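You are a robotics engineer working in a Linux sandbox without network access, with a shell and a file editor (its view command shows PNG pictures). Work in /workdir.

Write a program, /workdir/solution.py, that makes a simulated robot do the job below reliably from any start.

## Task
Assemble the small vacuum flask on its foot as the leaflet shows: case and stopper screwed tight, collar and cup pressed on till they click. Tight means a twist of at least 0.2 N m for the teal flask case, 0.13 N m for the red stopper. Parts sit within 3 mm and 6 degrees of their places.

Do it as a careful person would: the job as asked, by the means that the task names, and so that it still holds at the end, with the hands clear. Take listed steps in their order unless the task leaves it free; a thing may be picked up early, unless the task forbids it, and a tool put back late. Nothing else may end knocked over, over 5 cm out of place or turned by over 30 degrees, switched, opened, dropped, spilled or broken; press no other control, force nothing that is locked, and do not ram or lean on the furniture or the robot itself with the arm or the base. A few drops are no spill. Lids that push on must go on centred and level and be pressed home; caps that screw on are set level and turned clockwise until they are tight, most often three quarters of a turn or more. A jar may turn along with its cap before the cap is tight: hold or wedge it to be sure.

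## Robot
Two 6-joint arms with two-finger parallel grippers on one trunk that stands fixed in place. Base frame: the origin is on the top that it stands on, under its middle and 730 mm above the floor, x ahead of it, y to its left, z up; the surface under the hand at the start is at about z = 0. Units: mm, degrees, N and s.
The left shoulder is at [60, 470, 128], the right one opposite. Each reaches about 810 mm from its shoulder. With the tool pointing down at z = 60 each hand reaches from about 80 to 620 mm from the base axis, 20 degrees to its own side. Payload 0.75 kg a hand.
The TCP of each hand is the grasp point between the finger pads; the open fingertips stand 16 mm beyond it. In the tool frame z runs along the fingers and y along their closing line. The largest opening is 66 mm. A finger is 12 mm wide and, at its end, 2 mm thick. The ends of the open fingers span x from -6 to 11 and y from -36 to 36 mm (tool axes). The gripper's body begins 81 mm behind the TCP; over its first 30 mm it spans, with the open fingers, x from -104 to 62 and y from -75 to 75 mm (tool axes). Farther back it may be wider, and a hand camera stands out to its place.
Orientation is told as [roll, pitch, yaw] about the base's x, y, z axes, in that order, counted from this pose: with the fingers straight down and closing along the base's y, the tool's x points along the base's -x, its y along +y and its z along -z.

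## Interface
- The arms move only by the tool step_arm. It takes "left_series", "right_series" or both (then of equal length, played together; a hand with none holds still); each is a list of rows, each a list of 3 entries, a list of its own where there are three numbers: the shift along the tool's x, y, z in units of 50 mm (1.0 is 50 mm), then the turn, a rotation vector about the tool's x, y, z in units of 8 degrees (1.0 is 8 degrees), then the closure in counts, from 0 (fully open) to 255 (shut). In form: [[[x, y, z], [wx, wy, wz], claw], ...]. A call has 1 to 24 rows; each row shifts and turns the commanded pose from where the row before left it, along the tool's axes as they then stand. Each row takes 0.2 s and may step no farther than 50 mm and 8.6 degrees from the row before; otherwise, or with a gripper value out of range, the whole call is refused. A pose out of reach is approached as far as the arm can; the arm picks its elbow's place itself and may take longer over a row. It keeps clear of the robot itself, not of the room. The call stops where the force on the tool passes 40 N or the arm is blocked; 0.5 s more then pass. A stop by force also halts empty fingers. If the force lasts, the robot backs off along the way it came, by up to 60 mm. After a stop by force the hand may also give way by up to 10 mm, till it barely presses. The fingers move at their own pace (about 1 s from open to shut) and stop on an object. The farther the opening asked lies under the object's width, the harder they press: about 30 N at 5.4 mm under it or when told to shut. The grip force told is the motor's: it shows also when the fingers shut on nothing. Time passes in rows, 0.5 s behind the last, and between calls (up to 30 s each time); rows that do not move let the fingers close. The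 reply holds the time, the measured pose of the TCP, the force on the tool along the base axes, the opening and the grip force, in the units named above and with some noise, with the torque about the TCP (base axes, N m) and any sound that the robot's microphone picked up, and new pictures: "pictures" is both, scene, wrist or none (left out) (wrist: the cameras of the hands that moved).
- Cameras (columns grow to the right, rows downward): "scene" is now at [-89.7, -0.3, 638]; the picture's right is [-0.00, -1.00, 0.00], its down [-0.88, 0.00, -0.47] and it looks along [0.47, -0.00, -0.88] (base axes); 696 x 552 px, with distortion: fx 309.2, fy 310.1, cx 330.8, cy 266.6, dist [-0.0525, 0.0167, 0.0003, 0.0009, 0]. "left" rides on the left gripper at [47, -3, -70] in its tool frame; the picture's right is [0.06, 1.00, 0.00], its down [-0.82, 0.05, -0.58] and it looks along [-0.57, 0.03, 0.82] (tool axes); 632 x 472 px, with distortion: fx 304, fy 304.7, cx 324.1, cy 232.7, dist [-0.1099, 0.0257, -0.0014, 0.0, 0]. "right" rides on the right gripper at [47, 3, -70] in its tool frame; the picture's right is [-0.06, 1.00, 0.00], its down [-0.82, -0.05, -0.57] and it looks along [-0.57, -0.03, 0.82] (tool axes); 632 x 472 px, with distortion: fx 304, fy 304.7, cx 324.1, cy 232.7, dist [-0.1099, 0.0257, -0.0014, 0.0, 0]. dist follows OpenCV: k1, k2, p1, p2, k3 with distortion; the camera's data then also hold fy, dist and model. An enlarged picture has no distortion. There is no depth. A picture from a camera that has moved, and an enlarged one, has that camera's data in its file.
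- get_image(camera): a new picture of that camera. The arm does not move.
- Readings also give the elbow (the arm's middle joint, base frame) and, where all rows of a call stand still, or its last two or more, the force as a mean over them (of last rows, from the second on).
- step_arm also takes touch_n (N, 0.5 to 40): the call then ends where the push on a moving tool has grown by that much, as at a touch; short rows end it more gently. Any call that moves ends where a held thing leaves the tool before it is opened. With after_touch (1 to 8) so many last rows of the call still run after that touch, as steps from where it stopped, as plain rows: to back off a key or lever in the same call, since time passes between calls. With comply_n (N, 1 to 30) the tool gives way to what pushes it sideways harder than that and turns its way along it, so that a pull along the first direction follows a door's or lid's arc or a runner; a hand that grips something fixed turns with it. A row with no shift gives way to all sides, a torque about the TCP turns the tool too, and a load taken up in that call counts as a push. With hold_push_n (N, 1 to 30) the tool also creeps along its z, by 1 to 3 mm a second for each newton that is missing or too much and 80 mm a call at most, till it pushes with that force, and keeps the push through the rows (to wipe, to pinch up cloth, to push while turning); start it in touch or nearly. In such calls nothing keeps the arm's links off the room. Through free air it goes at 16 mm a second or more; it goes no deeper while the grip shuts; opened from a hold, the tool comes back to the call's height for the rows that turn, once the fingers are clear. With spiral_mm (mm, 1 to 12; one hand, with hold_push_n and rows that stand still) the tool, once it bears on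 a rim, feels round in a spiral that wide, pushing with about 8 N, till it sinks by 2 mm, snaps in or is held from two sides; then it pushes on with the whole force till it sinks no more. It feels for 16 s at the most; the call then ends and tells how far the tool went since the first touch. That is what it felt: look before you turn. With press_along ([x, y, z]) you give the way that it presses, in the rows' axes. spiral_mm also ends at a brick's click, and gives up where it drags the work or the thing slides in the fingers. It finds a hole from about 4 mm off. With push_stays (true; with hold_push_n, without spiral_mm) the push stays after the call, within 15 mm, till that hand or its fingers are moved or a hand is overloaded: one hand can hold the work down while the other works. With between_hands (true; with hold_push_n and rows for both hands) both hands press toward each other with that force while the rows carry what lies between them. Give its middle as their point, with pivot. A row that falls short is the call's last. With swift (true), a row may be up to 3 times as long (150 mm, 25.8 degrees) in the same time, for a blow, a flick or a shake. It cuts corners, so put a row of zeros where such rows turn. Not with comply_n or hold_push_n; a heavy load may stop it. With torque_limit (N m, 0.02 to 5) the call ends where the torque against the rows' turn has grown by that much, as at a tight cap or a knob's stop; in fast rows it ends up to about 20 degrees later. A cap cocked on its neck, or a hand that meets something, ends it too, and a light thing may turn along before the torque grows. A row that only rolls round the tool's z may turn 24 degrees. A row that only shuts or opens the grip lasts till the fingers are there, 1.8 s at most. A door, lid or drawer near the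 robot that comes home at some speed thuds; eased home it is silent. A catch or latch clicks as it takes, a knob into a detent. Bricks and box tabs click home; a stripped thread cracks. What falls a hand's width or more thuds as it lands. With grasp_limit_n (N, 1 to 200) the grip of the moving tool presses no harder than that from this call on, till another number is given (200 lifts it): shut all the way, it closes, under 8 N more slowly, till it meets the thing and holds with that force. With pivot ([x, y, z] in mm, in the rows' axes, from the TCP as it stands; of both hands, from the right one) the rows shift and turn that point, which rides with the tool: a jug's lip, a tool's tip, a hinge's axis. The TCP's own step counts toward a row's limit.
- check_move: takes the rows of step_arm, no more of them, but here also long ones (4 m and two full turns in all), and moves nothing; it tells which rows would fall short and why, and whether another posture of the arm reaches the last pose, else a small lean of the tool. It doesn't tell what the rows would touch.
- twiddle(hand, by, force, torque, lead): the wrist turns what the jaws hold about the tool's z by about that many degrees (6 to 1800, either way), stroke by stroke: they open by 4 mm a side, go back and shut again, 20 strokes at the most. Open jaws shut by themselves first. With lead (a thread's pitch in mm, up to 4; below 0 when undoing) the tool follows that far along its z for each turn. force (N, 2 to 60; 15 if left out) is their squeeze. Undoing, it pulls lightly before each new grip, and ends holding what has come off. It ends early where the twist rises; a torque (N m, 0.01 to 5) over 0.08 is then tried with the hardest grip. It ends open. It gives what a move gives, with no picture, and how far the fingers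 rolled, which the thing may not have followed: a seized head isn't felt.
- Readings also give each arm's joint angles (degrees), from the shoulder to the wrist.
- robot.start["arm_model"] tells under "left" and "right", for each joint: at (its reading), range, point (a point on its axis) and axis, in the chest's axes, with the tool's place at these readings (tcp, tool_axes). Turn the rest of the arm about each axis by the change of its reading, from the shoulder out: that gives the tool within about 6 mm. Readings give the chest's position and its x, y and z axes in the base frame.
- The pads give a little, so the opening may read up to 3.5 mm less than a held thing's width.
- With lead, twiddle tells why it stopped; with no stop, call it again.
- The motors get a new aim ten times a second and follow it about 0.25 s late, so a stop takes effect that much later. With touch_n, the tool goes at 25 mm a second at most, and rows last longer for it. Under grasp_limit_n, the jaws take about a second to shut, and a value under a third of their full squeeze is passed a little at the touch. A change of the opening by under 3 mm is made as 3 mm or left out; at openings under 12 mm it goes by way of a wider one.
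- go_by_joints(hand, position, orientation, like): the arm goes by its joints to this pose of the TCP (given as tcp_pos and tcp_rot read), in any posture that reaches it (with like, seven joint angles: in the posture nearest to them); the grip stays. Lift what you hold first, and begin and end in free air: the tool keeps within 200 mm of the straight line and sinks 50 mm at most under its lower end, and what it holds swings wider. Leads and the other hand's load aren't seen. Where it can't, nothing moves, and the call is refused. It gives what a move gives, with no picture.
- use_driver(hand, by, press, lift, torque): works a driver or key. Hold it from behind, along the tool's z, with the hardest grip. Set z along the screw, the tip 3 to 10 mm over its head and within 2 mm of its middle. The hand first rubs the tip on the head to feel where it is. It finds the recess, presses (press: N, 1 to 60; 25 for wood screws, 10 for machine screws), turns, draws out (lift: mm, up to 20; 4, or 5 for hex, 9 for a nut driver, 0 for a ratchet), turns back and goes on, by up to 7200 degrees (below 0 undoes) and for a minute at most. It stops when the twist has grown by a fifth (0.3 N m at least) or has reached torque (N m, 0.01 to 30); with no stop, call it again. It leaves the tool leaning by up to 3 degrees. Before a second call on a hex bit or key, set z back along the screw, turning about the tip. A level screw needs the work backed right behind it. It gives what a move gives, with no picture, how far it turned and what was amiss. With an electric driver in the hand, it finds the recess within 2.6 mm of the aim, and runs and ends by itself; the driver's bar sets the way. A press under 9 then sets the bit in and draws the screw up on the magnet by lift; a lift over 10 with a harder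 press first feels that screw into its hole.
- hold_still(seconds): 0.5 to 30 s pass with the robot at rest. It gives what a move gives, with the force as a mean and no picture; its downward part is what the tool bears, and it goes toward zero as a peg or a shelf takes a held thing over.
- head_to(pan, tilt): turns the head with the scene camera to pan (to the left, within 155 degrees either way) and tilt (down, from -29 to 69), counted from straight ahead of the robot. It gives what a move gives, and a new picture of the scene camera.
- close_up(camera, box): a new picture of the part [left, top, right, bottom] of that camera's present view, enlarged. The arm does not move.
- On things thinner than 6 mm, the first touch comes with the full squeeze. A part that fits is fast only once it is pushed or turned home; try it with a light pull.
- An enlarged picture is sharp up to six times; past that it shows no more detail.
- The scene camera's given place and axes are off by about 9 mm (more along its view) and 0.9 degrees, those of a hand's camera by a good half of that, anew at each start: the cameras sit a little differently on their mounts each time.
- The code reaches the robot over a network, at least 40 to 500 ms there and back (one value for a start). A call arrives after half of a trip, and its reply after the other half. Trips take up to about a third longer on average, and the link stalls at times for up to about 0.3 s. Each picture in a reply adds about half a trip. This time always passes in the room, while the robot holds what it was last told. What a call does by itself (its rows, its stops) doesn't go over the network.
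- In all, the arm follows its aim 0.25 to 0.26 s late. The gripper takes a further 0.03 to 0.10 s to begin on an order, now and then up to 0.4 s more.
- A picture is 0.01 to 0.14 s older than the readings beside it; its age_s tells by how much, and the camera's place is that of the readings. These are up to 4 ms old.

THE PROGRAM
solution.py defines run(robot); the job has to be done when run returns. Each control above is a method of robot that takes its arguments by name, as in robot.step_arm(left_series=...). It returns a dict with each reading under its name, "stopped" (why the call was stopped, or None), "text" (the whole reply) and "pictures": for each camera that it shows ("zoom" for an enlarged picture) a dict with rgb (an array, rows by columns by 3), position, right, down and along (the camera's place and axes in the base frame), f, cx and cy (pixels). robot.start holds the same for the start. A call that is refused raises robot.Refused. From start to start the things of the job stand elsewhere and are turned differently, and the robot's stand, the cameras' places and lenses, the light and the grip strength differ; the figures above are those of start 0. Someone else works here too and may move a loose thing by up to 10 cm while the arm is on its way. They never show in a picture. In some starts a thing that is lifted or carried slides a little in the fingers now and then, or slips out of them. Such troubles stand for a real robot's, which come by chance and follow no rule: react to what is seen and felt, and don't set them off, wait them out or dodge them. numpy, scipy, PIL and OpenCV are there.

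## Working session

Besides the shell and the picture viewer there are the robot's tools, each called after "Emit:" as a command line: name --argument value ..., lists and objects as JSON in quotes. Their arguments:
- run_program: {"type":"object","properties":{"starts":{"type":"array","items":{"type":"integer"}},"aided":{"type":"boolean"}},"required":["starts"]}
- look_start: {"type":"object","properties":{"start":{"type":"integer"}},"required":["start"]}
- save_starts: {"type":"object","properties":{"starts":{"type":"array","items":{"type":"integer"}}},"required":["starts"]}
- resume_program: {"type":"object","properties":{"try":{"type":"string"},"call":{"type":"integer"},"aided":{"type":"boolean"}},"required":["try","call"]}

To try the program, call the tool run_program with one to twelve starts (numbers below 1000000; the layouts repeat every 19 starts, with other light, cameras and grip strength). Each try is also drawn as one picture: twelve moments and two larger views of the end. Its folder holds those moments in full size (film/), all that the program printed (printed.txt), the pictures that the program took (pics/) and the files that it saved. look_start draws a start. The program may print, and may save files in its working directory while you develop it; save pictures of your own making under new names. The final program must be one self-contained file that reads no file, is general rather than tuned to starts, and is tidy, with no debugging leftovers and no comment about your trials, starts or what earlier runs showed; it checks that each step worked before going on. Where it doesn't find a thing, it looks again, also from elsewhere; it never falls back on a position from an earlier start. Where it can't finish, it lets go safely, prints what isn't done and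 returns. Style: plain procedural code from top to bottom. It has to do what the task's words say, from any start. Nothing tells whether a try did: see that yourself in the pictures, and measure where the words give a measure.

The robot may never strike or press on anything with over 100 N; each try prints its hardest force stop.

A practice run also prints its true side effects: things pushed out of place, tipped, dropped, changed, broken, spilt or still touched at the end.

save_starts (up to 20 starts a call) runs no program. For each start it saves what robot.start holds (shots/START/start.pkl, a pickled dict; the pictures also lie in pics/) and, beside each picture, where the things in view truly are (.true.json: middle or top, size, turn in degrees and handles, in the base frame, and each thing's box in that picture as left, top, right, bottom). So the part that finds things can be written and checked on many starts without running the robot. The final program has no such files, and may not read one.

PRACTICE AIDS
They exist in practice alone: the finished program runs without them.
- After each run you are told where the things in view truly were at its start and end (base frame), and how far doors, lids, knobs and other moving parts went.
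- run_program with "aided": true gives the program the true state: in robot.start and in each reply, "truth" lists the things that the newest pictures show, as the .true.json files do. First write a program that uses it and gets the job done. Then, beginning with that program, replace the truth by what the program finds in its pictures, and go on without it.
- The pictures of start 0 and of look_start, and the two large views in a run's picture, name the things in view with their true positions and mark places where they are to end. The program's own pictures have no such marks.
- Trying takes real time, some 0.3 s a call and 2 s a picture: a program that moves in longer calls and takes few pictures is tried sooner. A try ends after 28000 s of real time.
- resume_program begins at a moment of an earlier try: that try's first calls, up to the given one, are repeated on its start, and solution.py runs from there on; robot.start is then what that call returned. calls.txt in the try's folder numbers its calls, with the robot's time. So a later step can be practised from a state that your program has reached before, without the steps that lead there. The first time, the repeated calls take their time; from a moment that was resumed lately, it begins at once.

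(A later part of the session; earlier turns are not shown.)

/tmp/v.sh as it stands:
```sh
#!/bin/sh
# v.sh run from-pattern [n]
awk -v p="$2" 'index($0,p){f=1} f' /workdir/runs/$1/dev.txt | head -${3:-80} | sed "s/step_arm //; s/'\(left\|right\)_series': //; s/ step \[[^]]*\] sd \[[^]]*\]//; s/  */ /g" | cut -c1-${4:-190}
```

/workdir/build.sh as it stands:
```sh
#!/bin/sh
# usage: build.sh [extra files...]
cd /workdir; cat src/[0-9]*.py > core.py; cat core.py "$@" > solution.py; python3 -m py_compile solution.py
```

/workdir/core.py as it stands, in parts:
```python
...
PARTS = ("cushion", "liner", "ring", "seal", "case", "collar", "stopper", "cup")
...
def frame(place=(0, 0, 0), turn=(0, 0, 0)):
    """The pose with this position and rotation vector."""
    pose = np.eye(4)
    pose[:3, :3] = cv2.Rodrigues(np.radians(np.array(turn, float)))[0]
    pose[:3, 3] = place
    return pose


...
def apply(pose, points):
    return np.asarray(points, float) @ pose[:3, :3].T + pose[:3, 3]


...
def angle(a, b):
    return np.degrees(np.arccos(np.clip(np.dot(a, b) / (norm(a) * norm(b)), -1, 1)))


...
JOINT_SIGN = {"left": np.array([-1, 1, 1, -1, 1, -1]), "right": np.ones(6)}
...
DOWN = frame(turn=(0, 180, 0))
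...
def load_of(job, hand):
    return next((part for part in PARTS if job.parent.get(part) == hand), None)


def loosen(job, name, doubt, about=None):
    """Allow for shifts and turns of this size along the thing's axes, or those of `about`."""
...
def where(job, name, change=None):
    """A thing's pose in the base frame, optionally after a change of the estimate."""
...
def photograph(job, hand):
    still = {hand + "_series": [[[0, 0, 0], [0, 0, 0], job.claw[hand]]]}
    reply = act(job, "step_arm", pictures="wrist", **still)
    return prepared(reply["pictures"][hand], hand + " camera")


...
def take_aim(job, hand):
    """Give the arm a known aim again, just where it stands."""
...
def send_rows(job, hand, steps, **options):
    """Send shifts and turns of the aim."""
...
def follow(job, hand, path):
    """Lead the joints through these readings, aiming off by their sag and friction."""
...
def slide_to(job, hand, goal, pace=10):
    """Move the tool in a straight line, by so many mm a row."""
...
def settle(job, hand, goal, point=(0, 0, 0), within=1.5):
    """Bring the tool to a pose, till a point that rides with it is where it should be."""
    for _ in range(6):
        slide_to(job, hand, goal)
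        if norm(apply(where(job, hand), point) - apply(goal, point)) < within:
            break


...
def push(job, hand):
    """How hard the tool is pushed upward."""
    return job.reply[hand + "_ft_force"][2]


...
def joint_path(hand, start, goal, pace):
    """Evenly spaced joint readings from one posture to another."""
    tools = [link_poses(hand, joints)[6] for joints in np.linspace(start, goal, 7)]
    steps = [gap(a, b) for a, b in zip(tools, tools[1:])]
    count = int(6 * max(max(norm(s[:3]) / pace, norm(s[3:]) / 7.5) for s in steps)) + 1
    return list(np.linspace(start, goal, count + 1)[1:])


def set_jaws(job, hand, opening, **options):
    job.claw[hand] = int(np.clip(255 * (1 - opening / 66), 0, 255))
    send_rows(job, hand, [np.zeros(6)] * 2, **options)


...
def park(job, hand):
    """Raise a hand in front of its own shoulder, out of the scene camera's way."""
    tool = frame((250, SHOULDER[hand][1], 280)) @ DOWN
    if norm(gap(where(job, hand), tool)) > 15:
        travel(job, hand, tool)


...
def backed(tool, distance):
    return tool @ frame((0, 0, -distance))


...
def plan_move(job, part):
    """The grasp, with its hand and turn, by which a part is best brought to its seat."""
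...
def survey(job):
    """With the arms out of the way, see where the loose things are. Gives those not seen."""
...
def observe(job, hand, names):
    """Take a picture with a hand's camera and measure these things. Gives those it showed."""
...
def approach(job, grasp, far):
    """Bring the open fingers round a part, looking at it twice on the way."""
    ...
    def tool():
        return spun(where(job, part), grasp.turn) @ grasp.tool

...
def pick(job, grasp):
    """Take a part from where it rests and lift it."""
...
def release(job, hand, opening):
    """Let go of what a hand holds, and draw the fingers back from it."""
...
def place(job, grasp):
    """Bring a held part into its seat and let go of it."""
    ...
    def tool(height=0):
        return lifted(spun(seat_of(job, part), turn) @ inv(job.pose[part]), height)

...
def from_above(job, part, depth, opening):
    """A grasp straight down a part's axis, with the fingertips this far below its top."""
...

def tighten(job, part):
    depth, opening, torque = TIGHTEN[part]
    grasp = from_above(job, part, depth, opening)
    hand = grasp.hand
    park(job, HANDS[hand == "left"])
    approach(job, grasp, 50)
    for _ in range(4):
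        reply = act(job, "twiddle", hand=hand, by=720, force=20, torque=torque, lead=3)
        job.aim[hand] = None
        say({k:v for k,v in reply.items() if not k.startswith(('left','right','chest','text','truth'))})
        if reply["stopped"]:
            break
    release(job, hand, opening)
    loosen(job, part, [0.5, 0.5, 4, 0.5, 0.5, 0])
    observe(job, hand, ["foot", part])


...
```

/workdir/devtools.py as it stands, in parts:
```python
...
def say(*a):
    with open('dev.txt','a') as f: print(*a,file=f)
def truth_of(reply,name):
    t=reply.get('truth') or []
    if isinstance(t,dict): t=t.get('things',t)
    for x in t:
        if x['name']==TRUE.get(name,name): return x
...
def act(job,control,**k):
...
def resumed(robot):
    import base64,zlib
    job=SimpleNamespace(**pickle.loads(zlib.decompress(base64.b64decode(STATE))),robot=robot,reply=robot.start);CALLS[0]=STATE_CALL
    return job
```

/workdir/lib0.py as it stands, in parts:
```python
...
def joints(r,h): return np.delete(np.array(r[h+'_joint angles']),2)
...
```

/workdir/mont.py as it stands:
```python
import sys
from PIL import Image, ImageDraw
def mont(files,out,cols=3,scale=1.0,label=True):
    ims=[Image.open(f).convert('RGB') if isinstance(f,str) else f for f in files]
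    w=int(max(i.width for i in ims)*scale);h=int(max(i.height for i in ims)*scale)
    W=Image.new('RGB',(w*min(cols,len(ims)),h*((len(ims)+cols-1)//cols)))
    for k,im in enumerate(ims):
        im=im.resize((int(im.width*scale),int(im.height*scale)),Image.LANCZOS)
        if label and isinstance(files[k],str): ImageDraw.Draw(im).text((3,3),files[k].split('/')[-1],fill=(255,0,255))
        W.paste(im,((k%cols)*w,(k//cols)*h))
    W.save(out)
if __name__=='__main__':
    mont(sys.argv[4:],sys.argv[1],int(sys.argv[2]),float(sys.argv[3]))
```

```bash
cd /workdir && /tmp/v.sh 025_start5 "> lower right case 0.5" 200 330 | grep -v "^ #.*{[0-9]*} at \["
```

```text
> lower right case 0.5 1.2
 #277 451.8s r {1} at seat+[ 0.4 -0.5 16.4] 0.3deg F [1.8, 0.4, 0.2] open 57.2 grip 33.0 
 #278 452.8s r {1} at seat+[ 1.5 -1.4 11.3] 0.7deg F [0.8, 0.6, 0.1] open 57.2 grip 33.3 
 #279 453.8s r {1} at seat+[ 0.3 -0.5 12.3] 0.4deg F [0.7, 0.3, 0.7] open 57.2 grip 32.7 
 #280 454.8s r {1} at seat+[-0.3 -0.2 9.1] 0.4deg F [2.0, 0.5, 1.2] open 57.2 grip 32.9 
 #281 455.9s r {1} at seat+[-0.5 0.4 9. ] 0.4deg F [1.7, 0.6, 3.2] open 57.2 grip 32.7 
 #282 456.9s r {1} at seat+[-0.8 1.7 8.9] 0.7deg F [0.0, -0.8, 6.3] open 57.2 grip 32.6 
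< lower 8.87694530372725 cpu 0.1
down 8.87694530372725 [-0.83 1.67 8.88] 0.7327052922853546
 017@283 right case share 0.72 n 390 surprise 0.1 est-true [ -5.22 -11.57 0.54] tilt 0.2/0
 018@283 right foot share 0.88 n 199 surprise 1.3 est-true [ 2.31 -2.32 -2.58] tilt 0.1/0
 019@286 right foot share 0.96 n 254 surprise 1.4 est-true [ 2.1 -2.35 -3.73] tilt 0.0/0
 020@286 right case share 0.65 n 421 surprise 0.2 est-true [ -4.76 -11.7 0.6 ] tilt 0.1/0
< place None cpu 5.9
> tighten case
 021@290 right case share 0.67 n 429 surprise 1.1 est-true [ -4.85 -13.19 1.8 ] tilt 0.1/0
 022@293 right case share 0.74 n 427 surprise 1.5 est-true [ -4.86 -12.58 1.61] tilt 0.2/0
 #296 552.6s twiddle r {'by': 720, 'force': 20, 'torque': 0.3, 'lead': 3} at [301.4 -72.3 197.6] F [1.3, 0.7, 3.2] open 0.5 grip 0.2 the grip shut on nothing fingers rolled: 420.0 | strokes: 3 | stopped: the grip shut on nothing
{'stopped': 'the grip shut on nothing', 'time_s': 552.6, 'head pan, tilt': [0.1, 63.0], 'fingers rolled': 420.0, 'strokes': 3, 'pictures': {}}
 023@299 right foot share 0.65 n 186 surprise 0.7 est-true [ 2.96 8.5 -8.49] tilt 0.1/12
 024@299 right case share 0.27 n 428 surprise 4.0 est-true [ 3.72 -12.02 -0.99] tilt 2.6/12
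< tighten None cpu 1.2
> survey
< survey [] cpu 0.4
> plan_move collar
< plan_move {'part': 'collar', 'width': 49, 'dislike': 0.0, 'tilt': 10, 'opening': 66, 'hand': 'right', 'turn': 190, 'cost': np.float64(0.9532204844050671)} cpu 0.1
> pick
 025@309 right collar share 0.90 n 297 surprise 0.9 est-true [-0.6 -0.87 0.1 ] tilt 0.0/0
 026@312 right collar share 0.93 n 295 surprise 0.8 est-true [-0.46 -1.02 -0.24] tilt 0.0/0
 #320 589.6s r {2, 'grasp_limit_n': 15} at [ 153.7 -302. 29.4] F [0.7, 0.3, 5.3] open 47.1 grip 12.5 
 027@321 right collar share 0.92 n 275 surprise 0.8 est-true [-0.83 -1.77 -0.28] tilt 0.3/0
 028@323 right collar share 0.90 n 275 surprise 0.2 est-true [ 0.13 -1.01 -0. ] tilt 0.3/0
< pick None cpu 1.0
> place
 029@325 right collar share 0.86 n 275 surprise 0.8 est-true [ 2.64 -4.7 1.96] tilt 0.2/0
 030@325 right foot share 0.44 n 48 surprise 1.7 est-true [ 2.72 6.99 -9.07] tilt 0.2/12
 031@325 right seal share 0.18 n 98 surprise 1.5 est-true [ 21.74 -16.8 -2.76] tilt 0.2/12
 032@325 right case share 0.21 n 211 surprise 4.0 est-true [ -5.88 0.29 -10.61] tilt 2.0/12
 #326 603.3s r {1} at seat+[ 1.7 0.9 29. ] 0.2deg F [2.2, 3.5, 2.1] open 47.1 grip 12.3 
 #327 604.4s r {1} at seat+[-1.1 -0.5 24.6] 0.1deg F [2.9, 4.6, 1.5] open 47.1 grip 12.4 
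> lower right collar 16 1.2
 #328 605.4s r {1} at seat+[-1.3 -0.3 21.6] 0.1deg F [2.2, 4.0, 1.4] open 47.1 grip 12.6 
 #329 606.4s r {1} at seat+[ 0.7 0.3 21.1] 0.7deg F [3.1, 4.0, 2.3] open 47.1 grip 12.7 
 #330 607.4s r {1} at seat+[ 0.7 0.3 18.5] 0.7deg F [3.3, 3.8, 2.4] open 47.1 grip 13.0 
 #331 608.4s r {1} at seat+[ 0.5 0.6 16.8] 0.8deg F [2.3, 3.3, 3.2] open 47.1 grip 12.7 
 #332 609.4s r {1} at seat+[-0. 0.7 17.1] 0.9deg F [2.4, 4.3, 3.8] open 47.1 grip 13.1 
 #333 610.5s r {1} at seat+[-0.3 0.3 17.1] 0.9deg F [2.7, 3.9, 3.9] open 47.1 grip 12.9 
< lower 17.054045207200375 cpu 0.0
 033@334 right collar share 0.88 n 275 surprise 0.5 est-true [ 2.44 -4. 2.6 ] tilt 0.9/1
 034@334 right foot share 0.55 n 89 surprise 0.9 est-true [ 3.32 7.92 -9.38] tilt 0.1/12
 036@334 right case share 0.30 n 355 surprise 5.8 est-true [-10.03 -2.46 -6.68] tilt 3.3/12
> lower right collar 12.5 0.8
 #335 613.4s r {1} at seat+[-0.7 0.9 16.8] 1.4deg F [2.4, 3.9, 5.5] open 47.1 grip 12.8 
 #336 614.4s r {1} at seat+[-0.8 0.6 16.9] 1.6deg F [2.9, 3.6, 6.7] open 47.1 grip 13.1 
< lower 16.881198674043105 cpu 0.0
 #337 615.4s r {1} at seat+[-1. 0.5 17. ] 1.8deg F [0.7, 4.3, 4.9] open 47.1 grip 12.8 
 #338 616.4s r {1} at seat+[ 0.5 -0.3 16.9] 2.1deg F [2.5, 4.4, 6.7] open 47.1 grip 12.8 
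 #339 617.4s r {1} at seat+[ 0.3 0. 17. ] 2.3deg F [2.2, 4.6, 5.5] open 47.1 grip 12.7 
> lower right collar 0.5 1.2
 #340 618.5s r {1} at seat+[ 0.1 0.9 17.1] 2.8deg F [1.7, 2.7, 6.3] open 47.1 grip 12.6 
 #341 619.6s r {1} at seat+[-0.2 0.6 17.1] 3.2deg F [1.5, 3.6, 6.9] open 47.1 grip 12.4 
< lower 17.13661555452552 cpu 0.0
down 17.13661555452552 [-0.24 0.59 17.14] 3.1798889052717407
 037@342 right collar share 0.88 n 275 surprise 0.5 est-true [ 2. -4.35 2.66] tilt 3.4/3
 038@342 right foot share 0.55 n 67 surprise 0.9 est-true [ 3.51 8.59 -9.64] tilt 0.1/12
 039@345 right foot share 0.65 n 83 surprise 1.3 est-true [ 3.8 8.31 -9.79] tilt 0.0/12
 040@345 right collar share 0.19 n 296 surprise 2.2 est-true [ 23.73 100.05 208.62] tilt 1.9/180
< place None cpu 3.1
> press_home collar
 041@348 right collar share 0.23 n 281 surprise 1.7 est-true [ 21.98 95. 207.56] tilt 3.8/180
```

```bash
cd /workdir && cat > /tmp/p3.py <<'E'
def tr(job,hand):
    r=job.reply;t=[truth_of(r,n) for n in('case','foot')]
    say('     j6',job.joints[hand][5].round(1),'tcp',where(job,hand)[:3,3].round(1),'tilt',angle(where(job,hand)[:3,2],(0,0,-1)).round(1),'F',r[hand+'_ft_force'],'T',r[hand+'_torque'],[(x['centre'],x['yaw'] if 'yaw' in x else x.get('turn'),x['tilt']) for x in t if x],r['stopped'] or '')
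def run(robot):
    job=resumed(robot);job.held_width=0
    part='case'
    for k in range(3):
        survey(job)
        grasp=plan_move(job,part)
        try: pick(job,grasp); place(job,grasp); break
        except RuntimeError as e:
            say('TROUBLE',e)
            if load_of(job,grasp.hand): return
            release(job,grasp.hand,66)
    g=from_above(job,part,15,62);hand=g.hand
    approach(job,g,50)
    say('SCREW',truth_of(job.reply,'case'))
    for stroke in range(5):
        j=job.joints[hand].copy();k=j.copy();k[5]=-150*JOINT_SIGN[hand][5]
        follow(job,hand,joint_path(hand,j,k,35))
        loosen(job,part,[.5,.5,3,.3,.3,0]);observe(job,hand,['foot',part])
        P=where(job,part);tool=where(job,hand)
        turn=np.degrees(np.arctan2(*(inv(P)@tool@inv(g.tool))[[1,0],0]))
        up=frame(apply(P,(0,0,176)))@frame(turn=(0,0,np.degrees(np.arctan2(tool[1,1],tool[0,1]))-90))@DOWN@frame((0,0,-1))
        settle(job,hand,up,within=1.2);tr(job,hand)
        set_jaws(job,hand,0,grasp_limit_n=15);tr(job,hand)
        stop=False
        for c in range(7):
            send_rows(job,hand,[np.array([0,0,0,0,0,5.])]*8,hold_push_n=6,torque_limit=0.3,pictures='wrist');tr(job,hand)
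            if job.reply['stopped']: stop=True;break
        if stop:
            for c in range(4):
                send_rows(job,hand,[np.array([0,0,0,0,0,1.])]*10,hold_push_n=6,torque_limit=0.35,pictures='wrist');tr(job,hand)
        set_jaws(job,hand,62);tr(job,hand)
        take_aim(job,hand);tr(job,hand)
        if stop: break
    release(job,hand,62)
    loosen(job,part,[.5,.5,3,.3,.3,0]);observe(job,hand,['foot',part])
    job.done.append(part)
    survey(job)
    act(job,'head_to',pan=0,tilt=63)
E
./build.sh devtools.py /tmp/state.py /tmp/p3.py
```

```text
(no output)
```

Emit:
resume_program --try "022_start5" --call 231 --aided true

```text
start 5: the program ran to its end; ended at 637 s after 136 calls; force stops 0; side effects: none; picture: runs/026_start5/film.png
truly, at the start (base frame, mm): black liner cushion middle [256.0, 46.0, 10.0], turned 38.0 degrees; silvered glass liner middle [442.0, -144.0, 24.0], turned -32.0 degrees; orange shoulder ring middle [193.0, -39.0, 7.0], turned 72.0 degrees; white mouth seal middle [465.0, 63.0, 6.0], turned 116.0 degrees; teal flask case middle [387.0, -471.0, 24.0], turned 74.0 degrees; cream pouring collar middle [156.0, -300.0, 11.0], turned -68.0 degrees; red stopper middle [399.0, -2.0, 15.0], turned -15.0 degrees; cream cup middle [322.0, -206.0, 29.0], turned 7.0 degrees; flask foot middle [300.0, -70.0, 16.0], turned -90.0 degrees; flask leaflet middle [623.0, -55.0, 133.0], turned -90.0 degrees
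truly, at the end (base frame, mm): silvered glass liner middle [300.0, -70.0, 99.0], turned -129.0 degrees; white mouth seal middle [300.0, -70.0, 172.0], turned 93.0 degrees; teal flask case middle [308.0, -61.0, 105.0], turned -131.0 degrees; cream pouring collar middle [156.0, -300.0, 11.0], turned -68.0 degrees; red stopper middle [399.0, -2.0, 15.0], turned -15.0 degrees; cream cup middle [322.0, -206.0, 29.0], turned 7.0 degrees; burnt flower die middle [270.0, 540.0, 16.0], turned -90.0 degrees; silver foil guide middle [310.0, 720.0, 40.0], turned -90.0 degrees; new flower die middle [310.0, 720.0, 32.0], turned -90.0 degrees; black die frame middle [310.0, 720.0, 29.0], turned -90.0 degrees
```

```bash
cd /workdir && /tmp/v.sh 026_start5 "SCREW" 200 330 | grep -v "^ #.*{[0-9]*} at \["
```

```text
SCREW {'name': 'teal flask case', 'centre': [307.0, -60.0, 113.0], 'size': [82.0, 59.0, 176.0], 'yaw': -129.0, 'tilt': 0, 'foot_top_z': [25.0, 201.0]}
 023@299 right foot share 0.76 n 182 surprise 1.3 est-true [ 1.98 -1.53 -2.39] tilt 0.2/0
 024@299 right case share 0.69 n 420 surprise 1.5 est-true [ -4.06 -12.66 1.41] tilt 0.2/0
 j6 -149.7 tcp [302.5 -72.4 202.3] tilt 0.2 F [-2.1, -3.3, -2.5] T [0.04, -0.04, -0.01] [([307.0, -60.0, 113.0], -129.0, 0), ([300.0, -70.0, 16.0], -90.0, 0)] 
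 #302 491.5s r {2, 'grasp_limit_n': 15} at [302.8 -71.8 202.8] F [-0.7, -1.8, 7.2] open 44.7 grip 13.5 
 j6 -149.5 tcp [302.8 -71.8 202.8] tilt 0.4 F [-0.7, -1.8, 7.2] T [0.03, 0.09, 0.02] [([307.0, -60.0, 113.0], -130.0, 0), ([300.0, -69.0, 16.0], -90.0, 0)] 
 j6 -110.0 tcp [303.9 -72.1 202.6] tilt 0.4 F [-2.1, -3.1, -0.8] T [0.15, -0.13, 0.05] [([312.0, -67.0, 112.0], -169.0, 0), ([300.0, -70.0, 16.0], -90.0, 0)] 
 j6 -69.9 tcp [303. -72.7 202.6] tilt 0.4 F [-3.3, -5.3, 3.7] T [-0.15, 0.1, 0.05] [([310.0, -75.0, 112.0], 151.0, 0), ([300.0, -70.0, 16.0], -91.0, 0)] 
 j6 -30.2 tcp [303. -71.9 202.5] tilt 0.3 F [-1.9, -2.1, 3.0] T [-0.08, 0.08, 0.08] [([304.0, -79.0, 112.0], 111.0, 1), ([300.0, -69.0, 16.0], -90.0, 1)] 
 j6 9.9 tcp [303.9 -70.8 202.3] tilt 0.7 F [0.6, 0.4, 14.5] T [-0.23, -0.01, 0.06] [([297.0, -79.0, 112.0], 71.0, 1), ([300.0, -69.0, 16.0], -91.0, 1)] 
 j6 49.9 tcp [303.4 -72. 201.6] tilt 0.6 F [-3.0, -4.9, 3.4] T [-0.23, -0.13, 0.05] [([291.0, -75.0, 112.0], 31.0, 1), ([300.0, -70.0, 16.0], -91.0, 1)] 
 j6 90.0 tcp [302.9 -71.8 201.4] tilt 0.5 F [-2.4, -4.8, 5.4] T [-0.28, 0.07, 0.06] [([289.0, -67.0, 111.0], -9.0, 0), ([300.0, -70.0, 16.0], -91.0, 0)] 
 j6 130.1 tcp [302.7 -71.6 201.1] tilt 0.4 F [-0.5, -1.5, 6.5] T [-0.21, 0.06, 0.05] [([293.0, -60.0, 111.0], -49.0, 0), ([300.0, -70.0, 16.0], -91.0, 0)] 
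 j6 130.5 tcp [302.6 -70.6 201.1] tilt 0.6 F [-0.6, 0.6, 9.0] T [-0.17, 0.24, -0.01] [([288.0, -62.0, 111.0], -49.0, 2), ([300.0, -70.0, 17.0], -91.0, 2)] 
 j6 130.5 tcp [303. -70.2 201.3] tilt 0.7 F [1.7, 1.6, 5.5] T [-0.09, 0.17, 0.0] [([288.0, -61.0, 111.0], -49.0, 2), ([300.0, -70.0, 17.0], -91.0, 2)] 
 025@314 right foot share 0.94 n 186 surprise 1.1 est-true [ 2.07 -1.7 -2.4 ] tilt 0.2/0
 026@314 right case share 0.70 n 423 surprise 0.7 est-true [ 11.2 -11.65 1.91] tilt 0.3/0
 j6 -150.3 tcp [303. -72.7 202.5] tilt 0.3 F [-1.4, -3.0, -2.1] T [0.06, -0.1, -0.02] [([292.0, -61.0, 111.0], -49.0, 0), ([300.0, -70.0, 16.0], -90.0, 0)] 
 #316 526.1s r {2, 'grasp_limit_n': 15} at [304.2 -73.1 203.3] F [-0.1, -0.9, 2.8] open 44.2 grip 12.6 
 j6 -150.4 tcp [304.2 -73.1 203.3] tilt 0.2 F [-0.1, -0.9, 2.8] T [-0.18, -0.05, -0.03] [([293.0, -61.0, 111.0], -49.0, 0), ([300.0, -70.0, 16.0], -90.0, 0)] 
 j6 -111.0 tcp [305.4 -72.7 201. ] tilt 0.4 F [-1.7, -2.9, 0.0] T [0.19, -0.1, 0.04] [([299.0, -58.0, 111.0], -84.0, 0), ([300.0, -70.0, 16.0], -91.0, 0)] 
 j6 -71.1 tcp [304.5 -73.4 200.7] tilt 0.3 F [-0.2, -1.3, 5.5] T [-0.28, 0.04, 0.07] [([307.0, -59.0, 110.0], -124.0, 0), ([300.0, -70.0, 16.0], -91.0, 0)] 
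 j6 -30.8 tcp [303.9 -73. 200.7] tilt 0.5 F [-3.0, -3.5, 4.0] T [-0.07, -0.04, 0.05] [([312.0, -65.0, 110.0], -164.0, 1), ([300.0, -70.0, 16.0], -91.0, 1)] 
 j6 9.1 tcp [304.4 -72.5 200.6] tilt 0.7 F [0.0, -0.5, 6.2] T [-0.17, 0.0, 0.06] [([312.0, -73.0, 110.0], 156.0, 1), ([300.0, -70.0, 16.0], -91.0, 1)] 
 j6 49.0 tcp [305.2 -73.2 200.2] tilt 0.7 F [0.2, 0.1, 11.4] T [-0.44, -0.08, 0.04] [([308.0, -80.0, 110.0], 116.0, 1), ([300.0, -70.0, 16.0], -91.0, 1)] 
 j6 89.0 tcp [302.4 -72.5 199.5] tilt 0.6 F [-1.9, -1.5, 10.5] T [-0.45, 0.15, 0.1] [([298.0, -81.0, 109.0], 76.0, 0), ([300.0, -70.0, 16.0], -91.0, 0)] 
 j6 129.0 tcp [302.6 -71.4 199.1] tilt 0.8 F [-2.6, -4.1, 1.5] T [0.21, -0.18, 0.05] [([291.0, -77.0, 109.0], 36.0, 0), ([300.0, -70.0, 16.0], -92.0, 0)] 
 j6 129.3 tcp [304. -72.2 199.5] tilt 0.8 F [-1.0, -1.7, 3.7] T [-0.01, 0.15, -0.01] [([287.0, -79.0, 109.0], 36.0, 2), ([300.0, -70.0, 17.0], -91.0, 2)] 
 j6 129.3 tcp [304.3 -72.3 199.6] tilt 0.8 F [1.5, 1.6, 3.6] T [-0.07, 0.12, -0.01] [([287.0, -79.0, 109.0], 36.0, 2), ([300.0, -70.0, 17.0], -91.0, 2)] 
 027@328 right foot share 0.93 n 184 surprise 0.8 est-true [ 2.25 -1.92 -2.47] tilt 0.1/0
 028@328 right case share 0.69 n 420 surprise 0.7 est-true [11.01 5.24 1.87] tilt 0.3/0
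 j6 -150.0 tcp [303.8 -72.3 200.1] tilt 0.2 F [-1.6, -4.4, -2.0] T [0.09, -0.06, 0.01] [([292.0, -78.0, 109.0], 47.0, 0), ([300.0, -70.0, 16.0], -90.0, 0)] 
 #331 562.0s r {2, 'grasp_limit_n': 15} at [303.4 -71.3 200. ] F [-2.2, -2.1, 0.2] open 44.7 grip 12.7 
 j6 -150.0 tcp [303.4 -71.3 200. ] tilt 0.0 F [-2.2, -2.1, 0.2] T [0.18, 0.04, 0.02] [([291.0, -78.0, 109.0], 47.0, 0), ([300.0, -70.0, 16.0], -90.0, 0)] 
 j6 -110.4 tcp [304.5 -72. 198.9] tilt 0.2 F [-0.5, -2.0, 2.7] T [-0.03, -0.08, 0.09] [([288.0, -70.0, 109.0], 7.0, 0), ([300.0, -70.0, 16.0], -90.0, 0)] 
 j6 -70.3 tcp [304.3 -72.5 198.7] tilt 0.1 F [-1.0, -3.2, 2.7] T [0.1, -0.13, 0.02] [([290.0, -62.0, 108.0], -33.0, 1), ([300.0, -69.0, 16.0], -90.0, 1)] 
 j6 -30.5 tcp [303.5 -72.2 198.9] tilt 0.4 F [0.9, 0.2, 12.5] T [-0.22, 0.18, 0.07] [([297.0, -57.0, 108.0], -72.0, 1), ([300.0, -69.0, 16.0], -90.0, 1)] 
 j6 9.5 tcp [303.9 -71.4 198.8] tilt 0.7 F [-1.8, -3.2, 5.4] T [0.06, -0.12, 0.04] [([306.0, -57.0, 108.0], -112.0, 1), ([300.0, -69.0, 16.0], -90.0, 1)] 
 j6 49.4 tcp [303.8 -72.6 198.1] tilt 0.5 F [-1.4, -3.7, 9.1] T [-0.43, -0.18, 0.07] [([312.0, -64.0, 108.0], -152.0, 1), ([300.0, -69.0, 16.0], -90.0, 1)] 
 j6 89.5 tcp [302.7 -71.9 197.6] tilt 0.4 F [-1.8, -1.7, 6.3] T [-0.32, 0.08, 0.01] [([312.0, -72.0, 107.0], 168.0, 0), ([300.0, -69.0, 16.0], -90.0, 0)] 
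 j6 129.4 tcp [302.5 -71.2 197.3] tilt 0.5 F [0.2, -1.2, 4.3] T [-0.06, 0.04, 0.05] [([308.0, -79.0, 107.0], 128.0, 0), ([300.0, -70.0, 16.0], -90.0, 0)] 
 j6 129.7 tcp [302.3 -70.8 196.7] tilt 0.6 F [-0.8, -0.3, 1.3] T [-0.04, 0.02, 0.01] [([307.0, -79.0, 107.0], 128.0, 0), ([300.0, -70.0, 16.0], -90.0, 0)] 
 j6 129.7 tcp [302.4 -70.8 196.6] tilt 0.6 F [0.8, 0.3, 0.6] T [-0.02, 0.12, -0.01] [([307.0, -79.0, 107.0], 128.0, 0), ([300.0, -70.0, 16.0], -90.0, 0)] 
 029@343 right foot share 0.92 n 183 surprise 0.8 est-true [ 2.26 -1.95 -2.53] tilt 0.1/0
 030@343 right case share 0.71 n 400 surprise 0.7 est-true [-3.88 6.42 1.97] tilt 0.3/0
 j6 -150.1 tcp [303.5 -73. 198.6] tilt 0.2 F [-1.6, -4.1, -1.1] T [0.11, -0.02, 0.0] [([307.0, -79.0, 107.0], 128.0, 0), ([300.0, -70.0, 16.0], -90.0, 0)] 
 #345 596.3s r {2, 'grasp_limit_n': 15} at [304.4 -72.8 199.7] F [-0.1, -0.4, 0.7] open 44.5 grip 12.7 
 j6 -150.1 tcp [304.4 -72.8 199.7] tilt 0.3 F [-0.1, -0.4, 0.7] T [-0.15, 0.0, 0.02] [([308.0, -79.0, 107.0], 128.0, 0), ([300.0, -70.0, 16.0], -90.0, 0)] 
 j6 -110.7 tcp [305.6 -72.5 198.1] tilt 0.6 F [-0.4, -0.5, 7.7] T [-0.11, 0.01, 0.09] [([301.0, -81.0, 107.0], 92.0, 0), ([300.0, -70.0, 16.0], -91.0, 0)] 
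 j6 -70.8 tcp [305.7 -72.6 197.2] tilt 0.5 F [-1.9, -2.9, 10.4] T [-0.31, 0.15, 0.08] [([294.0, -78.0, 107.0], 53.0, 1), ([300.0, -69.0, 16.0], -91.0, 1)] 
 j6 -30.8 tcp [304.6 -72. 197.3] tilt 0.5 F [-1.6, -0.6, 12.9] T [-0.2, 0.35, 0.03] [([290.0, -70.0, 107.0], 13.0, 1), ([300.0, -69.0, 16.0], -90.0, 1)] 
 j6 8.9 tcp [304.8 -71.5 196.7] tilt 1.0 F [0.6, 1.5, 13.5] T [-0.09, -0.02, 0.13] [([292.0, -62.0, 107.0], -26.0, 2), ([300.0, -69.0, 16.0], -90.0, 2)] 
 j6 49.2 tcp [304.9 -72.5 196.7] tilt 1.0 F [-1.9, -2.8, 7.4] T [-0.1, -0.08, 0.07] [([298.0, -58.0, 106.0], -66.0, 2), ([300.0, -70.0, 16.0], -91.0, 1)] 
 j6 88.8 tcp [304.1 -73. 196.5] tilt 0.7 F [-2.0, -2.6, 2.7] T [-0.18, 0.06, 0.15] [([305.0, -59.0, 106.0], -105.0, 1), ([300.0, -70.0, 16.0], -91.0, 1)] 
 #352 614.9s r {8, 'hold_push_n': 6, 'torque_limit': 0.3, 'pictures': 'wrist'} at [302.9 -72.5 195.9] F [-0.5, -2.6, 0.2] open 43.7 grip 14.6 stopped in row 7 (right hand): the torque grew by the amount asked; the commanded pose is now the measured one stopped in row 7 (right hand): the torque grew by the amount asked; the comma
 j6 119.6 tcp [302.9 -72.5 195.9] tilt 0.8 F [-0.5, -2.6, 0.2] T [0.14, -0.15, -0.04] [([308.0, -60.0, 105.0], -131.0, 0), ([300.0, -70.0, 16.0], -92.0, 0)] stopped in row 7 (right hand): the torque grew by the amount asked; the commanded pose is now the measured one
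 #353 616.8s r {10, 'hold_push_n': 6, 'torque_limit': 0.35, 'pictures': 'wrist'} at [302.7 -72.8 196. ] F [0.0, -2.3, -0.1] open 43.7 grip 15.0 stopped in row 5 (right hand): the torque grew by the amount asked; the commanded pose is now the measured one stopped in row 5 (right hand): the torque grew by the amount asked; the com
 j6 120.6 tcp [302.7 -72.8 196. ] tilt 1.1 F [0.0, -2.3, -0.1] T [0.16, -0.17, 0.0] [([308.0, -60.0, 105.0], -131.0, 0), ([300.0, -70.0, 16.0], -92.0, 0)] stopped in row 5 (right hand): the torque grew by the amount asked; the commanded pose is now the measured one
 #354 618.6s r {10, 'hold_push_n': 6, 'torque_limit': 0.35, 'pictures': 'wrist'} at [302.6 -73.5 195.7] F [-1.3, -2.8, 0.2] open 43.7 grip 15.4 stopped in row 4 (right hand): the torque grew by the amount asked; the commanded pose is now the measured one stopped in row 4 (right hand): the torque grew by the amount asked; the com
 j6 121.2 tcp [302.6 -73.5 195.7] tilt 1.4 F [-1.3, -2.8, 0.2] T [0.14, -0.21, 0.04] [([308.0, -61.0, 105.0], -131.0, 0), ([300.0, -70.0, 16.0], -92.0, 0)] stopped in row 4 (right hand): the torque grew by the amount asked; the commanded pose is now the measured one
 #355 620.4s r {10, 'hold_push_n': 6, 'torque_limit': 0.35, 'pictures': 'wrist'} at [302.5 -73.8 195.7] F [-0.4, -2.5, -0.3] open 43.9 grip 15.3 stopped in row 4 (right hand): the torque grew by the amount asked; the commanded pose is now the measured one stopped in row 4 (right hand): the torque grew by the amount asked; the co
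 j6 121.5 tcp [302.5 -73.8 195.7] tilt 1.7 F [-0.4, -2.5, -0.3] T [0.17, -0.18, 0.02] [([308.0, -61.0, 105.0], -131.0, 0), ([300.0, -70.0, 16.0], -92.0, 0)] stopped in row 4 (right hand): the torque grew by the amount asked; the commanded pose is now the measured one
 #356 622.2s r {10, 'hold_push_n': 6, 'torque_limit': 0.35, 'pictures': 'wrist'} at [302.3 -74. 195.8] F [-0.6, -2.2, -0.4] open 43.9 grip 15.8 stopped in row 4 (right hand): the torque grew by the amount asked; the commanded pose is now the measured one stopped in row 4 (right hand): the torque grew by the amount asked; the com
 j6 121.6 tcp [302.3 -74. 195.8] tilt 1.9 F [-0.6, -2.2, -0.4] T [0.13, -0.16, 0.05] [([308.0, -61.0, 105.0], -131.0, 0), ([300.0, -70.0, 16.0], -92.0, 0)] stopped in row 4 (right hand): the torque grew by the amount asked; the commanded pose is now the measured one
 j6 121.5 tcp [302.2 -74.3 196.4] tilt 1.8 F [-1.6, -2.9, -2.0] T [0.05, -0.05, 0.0] [([308.0, -61.0, 105.0], -131.0, 0), ([300.0, -70.0, 16.0], -92.0, 0)] 
 j6 121.5 tcp [302.4 -73.9 196.5] tilt 1.9 F [0.4, 0.6, 1.7] T [-0.04, 0.06, 0.0] [([308.0, -61.0, 105.0], -131.0, 0), ([300.0, -70.0, 16.0], -92.0, 0)] 
 031@361 right foot share 0.96 n 174 surprise 0.6 est-true [ 1.97 -2.69 -3.1 ] tilt 0.1/0
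 032@361 right case share 0.72 n 425 surprise 1.1 est-true [ -5.39 -11.81 2.14] tilt 0.2/0
> survey
< survey [] cpu 0.3
 #367 636.9s head_to r {'pan': 0, 'tilt': 63} at [ 248.3 -469.8 277.4] F [2.1, -0.4, 0.8] open 61.9 grip 0.0 
```

```bash
cd /workdir && /tmp/v.sh 026_start5 "#309" 16 230; python3 mont.py /tmp/a.png 2 0.6 runs/026_start5/m024_case.jpg runs/026_start5/m032_case.jpg
```

```text
(no output)
```

View /tmp/a.png

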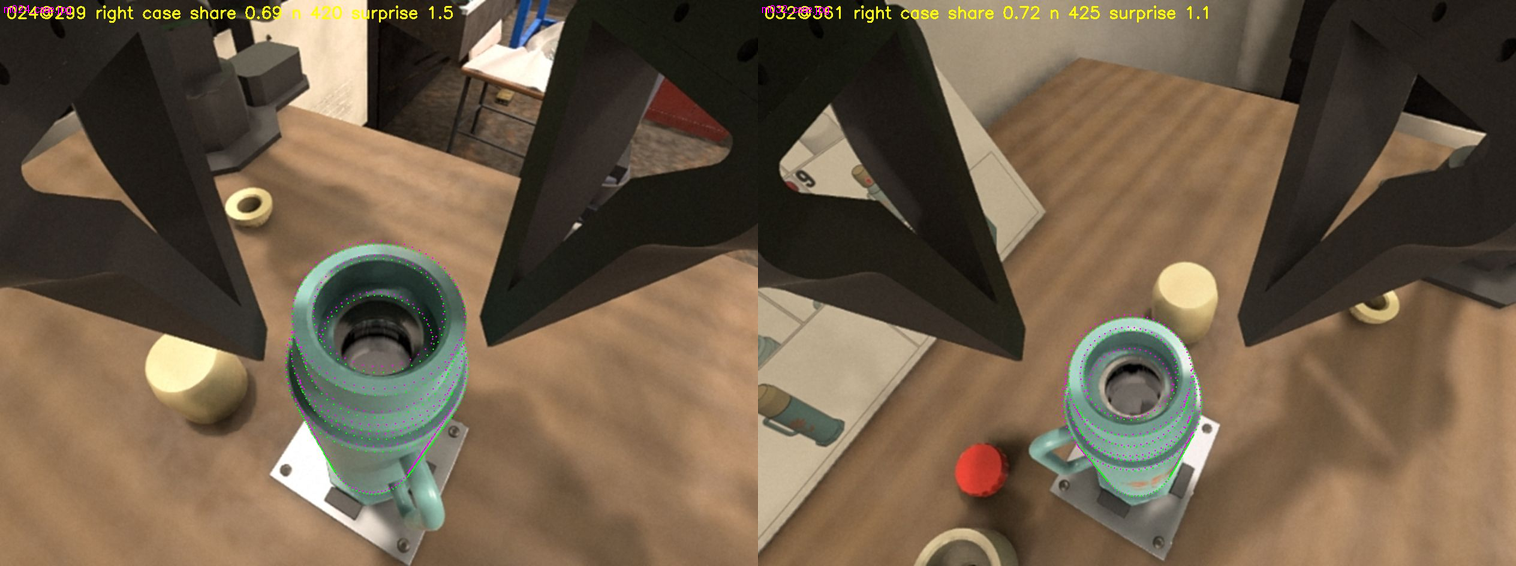

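```bash
cd /workdir && grep -n "j6 130" -B2 runs/026_start5/dev.txt | cut -c1-220 | head -20;  grep -n "j6 129.3" -B2 runs/026_start5/dev.txt | cut -c1-220 | head -20
```

```text
101-     j6 49.9 tcp [303.4 -72.  201.6] tilt 0.6 F [-3.0, -4.9, 3.4] T [-0.23, -0.13, 0.05] [([291.0, -75.0, 112.0], 31.0, 1), ([300.0, -70.0, 16.0], -91.0, 1)] 
102-     j6 90.0 tcp [302.9 -71.8 201.4] tilt 0.5 F [-2.4, -4.8, 5.4] T [-0.28, 0.07, 0.06] [([289.0, -67.0, 111.0], -9.0, 0), ([300.0, -70.0, 16.0], -91.0, 0)] 
103:     j6 130.1 tcp [302.7 -71.6 201.1] tilt 0.4 F [-0.5, -1.5, 6.5] T [-0.21, 0.06, 0.05] [([293.0, -60.0, 111.0], -49.0, 0), ([300.0, -70.0, 16.0], -91.0, 0)] 
104-  #310 511.1s step_arm r {'right_series': 2} at [302.6 -70.6 201.1] F [-0.6, 0.6, 9.0] open 61.6 grip 0.1  
105:     j6 130.5 tcp [302.6 -70.6 201.1] tilt 0.6 F [-0.6, 0.6, 9.0] T [-0.17, 0.24, -0.01] [([288.0, -62.0, 111.0], -49.0, 2), ([300.0, -70.0, 17.0], -91.0, 2)] 
106-  #311 512.2s go_by_joints r {} at [303.  -70.2 201.3] F [1.7, 1.6, 5.5] open 61.6 grip 0.0  
107:     j6 130.5 tcp [303.  -70.2 201.3] tilt 0.7 F [1.7, 1.6, 5.5] T [-0.09, 0.17, 0.0] [([288.0, -61.0, 111.0], -49.0, 2), ([300.0, -70.0, 17.0], -91.0, 2)] 
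122-     j6 129.0 tcp [302.6 -71.4 199.1] tilt 0.8 F [-2.6, -4.1, 1.5] T [0.21, -0.18, 0.05] [([291.0, -77.0, 109.0], 36.0, 0), ([300.0, -70.0, 16.0], -92.0, 0)] 
123-  #324 545.6s step_arm r {'right_series': 2} at [304.  -72.2 199.5] F [-1.0, -1.7, 3.7] open 62.4 grip 0.0  
124:     j6 129.3 tcp [304.  -72.2 199.5] tilt 0.8 F [-1.0, -1.7, 3.7] T [-0.01, 0.15, -0.01] [([287.0, -79.0, 109.0], 36.0, 2), ([300.0, -70.0, 17.0], -91.0, 2)] 
125-  #325 546.6s go_by_joints r {} at [304.3 -72.3 199.6] F [1.5, 1.6, 3.6] open 62.4 grip 0.1  
126:     j6 129.3 tcp [304.3 -72.3 199.6] tilt 0.8 F [1.5, 1.6, 3.6] T [-0.07, 0.12, -0.01] [([287.0, -79.0, 109.0], 36.0, 2), ([300.0, -70.0, 17.0], -91.0, 2)] 
```

```bash
cd /workdir && python3 - <<'E'
p='src/80_steps.py';s=open(p).read()
s=s[:s.index('def tighten(')]
s+='''def turn_down(job, hand, by, pace, torque):
    """Turn what the fingers hold clockwise under a light push. True where it has become tight."""
    for _ in range(0, by, 20 * pace):
        send_rows(job, hand, [np.array([0, 0, 0, 0, 0, pace])] * 20, hold_push_n=3, torque_limit=torque)
        if job.reply["stopped"]:
            return "torque" in job.reply["stopped"]
    return False


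def tighten(job, part):
    """Screw a part down, stroke by stroke, till its twist stops the wrist."""
    opening, squeeze, torque = SCREW[part]
    grasp = from_above(job, part, 11, opening)
    hand = grasp.hand
    approach(job, grasp, 50)
    tight = False
    for _ in range(8):
        joints = job.joints[hand]
        follow(job, hand, joint_path(hand, joints, np.r_[joints[:5], -160 * JOINT_SIGN[hand][5]], 35))
        loosen(job, part, [0.5, 0.5, 3, 0.3, 0.3, 0])
        observe(job, hand, ["foot", part])
        axes = where(job, hand)
        heading = np.degrees(np.arctan2(-axes[0, 1], axes[1, 1]))
        settle(job, hand, frame(where(job, part)[:3, 3], (0, 0, heading)) @ grasp.tool, within=1.2)
        set_jaws(job, hand, 0, grasp_limit_n=squeeze)
        tight = turn_down(job, hand, 300, 5, torque) and turn_down(job, hand, 20, 1, torque)
        if tight: TEST(job,hand,part,torque)
        take_aim(job, hand)
        set_jaws(job, hand, opening)
        if tight:
            break
    release(job, hand, opening)
    loosen(job, part, [0.5, 0.5, 3, 0.3, 0.3, 0])
    observe(job, hand, ["foot", part])


def press_home(job, part):
    grasp = from_above(job, part, -3, PRESS[part])
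    hand = grasp.hand
    approach(job, grasp, 50)
    for force in (8, 14, 20, 30):
        send_rows(job, hand, [np.zeros(6)] * 10, hold_push_n=force)
        say({k:v for k,v in job.reply.items() if not k.startswith(('left','right','chest','text','truth'))})
        tr(job,hand,part)
    slide_to(job, hand, backed(where(job, hand), 10))
    release(job, hand, 60)
    loosen(job, part, [0.5, 0.5, 4, 0.5, 0.5, 0])
    observe(job, hand, ["foot", part])


SCREW = {"case": (62, 18, 0.3), "stopper": (55, 14, 0.2)}
PRESS = {"collar": 36, "cup": 20}
'''
open(p,'w').write(s)
E
cat >> devtools.py <<'E'
def tr(job,hand,part):
    r=job.reply;t=[truth_of(r,n) for n in(part,'foot')]
    say('     j6',job.joints[hand][5].round(1),'tcp',where(job,hand)[:3,3].round(1),'tilt',angle(where(job,hand)[:3,2],(0,0,-1)).round(1),'F',r[hand+'_ft_force'],'T',r[hand+'_torque'],[(x['centre'],x['yaw'],x['tilt']) for x in t if x],r['stopped'] or '')
E
cat > /tmp/p3.py <<'E'
def TEST(job,hand,part,torque):
    take_aim(job,hand);photograph(job,hand);tr(job,hand,part)
    for k in range(14):
        send_rows(job,hand,[np.array([0,0,0,0,0,-.6])]);tr(job,hand,part)
    for k in range(20):
        send_rows(job,hand,[np.array([0,0,0,0,0,.6])]);tr(job,hand,part)
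        if abs(job.reply[hand+'_torque'][2])>torque+.15: break
def run(robot):
    job=resumed(robot);job.held_width=0
    for part in PARTS[4:]:
        for k in range(3):
            survey(job)
            grasp=plan_move(job,part)
            try: pick(job,grasp); place(job,grasp); break
            except RuntimeError as e:
                say('TROUBLE',e)
                if load_of(job,grasp.hand): return
                release(job,grasp.hand,66)
        park(job,grasp.hand)
        (tighten if part in SCREW else press_home)(job,part)
        job.done.append(part)
    survey(job)
    act(job,'head_to',pan=0,tilt=63)
E
./build.sh devtools.py /tmp/state.py /tmp/p3.py
```

```text
(no output)
```

Emit:
resume_program --try "022_start5" --call 231 --aided true

```text
start 5: the program ran to its end; ended at 1165 s after 427 calls; force stops 0; side effects: none; picture: runs/027_start5/film.png
truly, at the start (base frame, mm): black liner cushion middle [256.0, 46.0, 10.0], turned 38.0 degrees; silvered glass liner middle [442.0, -144.0, 24.0], turned -32.0 degrees; orange shoulder ring middle [193.0, -39.0, 7.0], turned 72.0 degrees; white mouth seal middle [465.0, 63.0, 6.0], turned 116.0 degrees; teal flask case middle [387.0, -471.0, 24.0], turned 74.0 degrees; cream pouring collar middle [156.0, -300.0, 11.0], turned -68.0 degrees; red stopper middle [399.0, -2.0, 15.0], turned -15.0 degrees; cream cup middle [322.0, -206.0, 29.0], turned 7.0 degrees; flask foot middle [300.0, -70.0, 16.0], turned -90.0 degrees; flask leaflet middle [623.0, -55.0, 133.0], turned -90.0 degrees
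truly, at the end (base frame, mm): teal flask case middle [308.0, -61.0, 105.0], turned -131.0 degrees; cream pouring collar middle [300.0, -70.0, 193.0], turned 49.0 degrees; red stopper middle [300.0, -70.0, 203.0], turned -140.0 degrees; cream cup middle [300.0, -70.0, 194.0], turned 24.0 degrees; burnt flower die middle [270.0, 540.0, 16.0], turned -90.0 degrees; silver foil guide middle [310.0, 720.0, 40.0], turned -90.0 degrees; new flower die middle [310.0, 720.0, 32.0], turned -90.0 degrees; black die frame middle [310.0, 720.0, 29.0], turned -90.0 degrees
```

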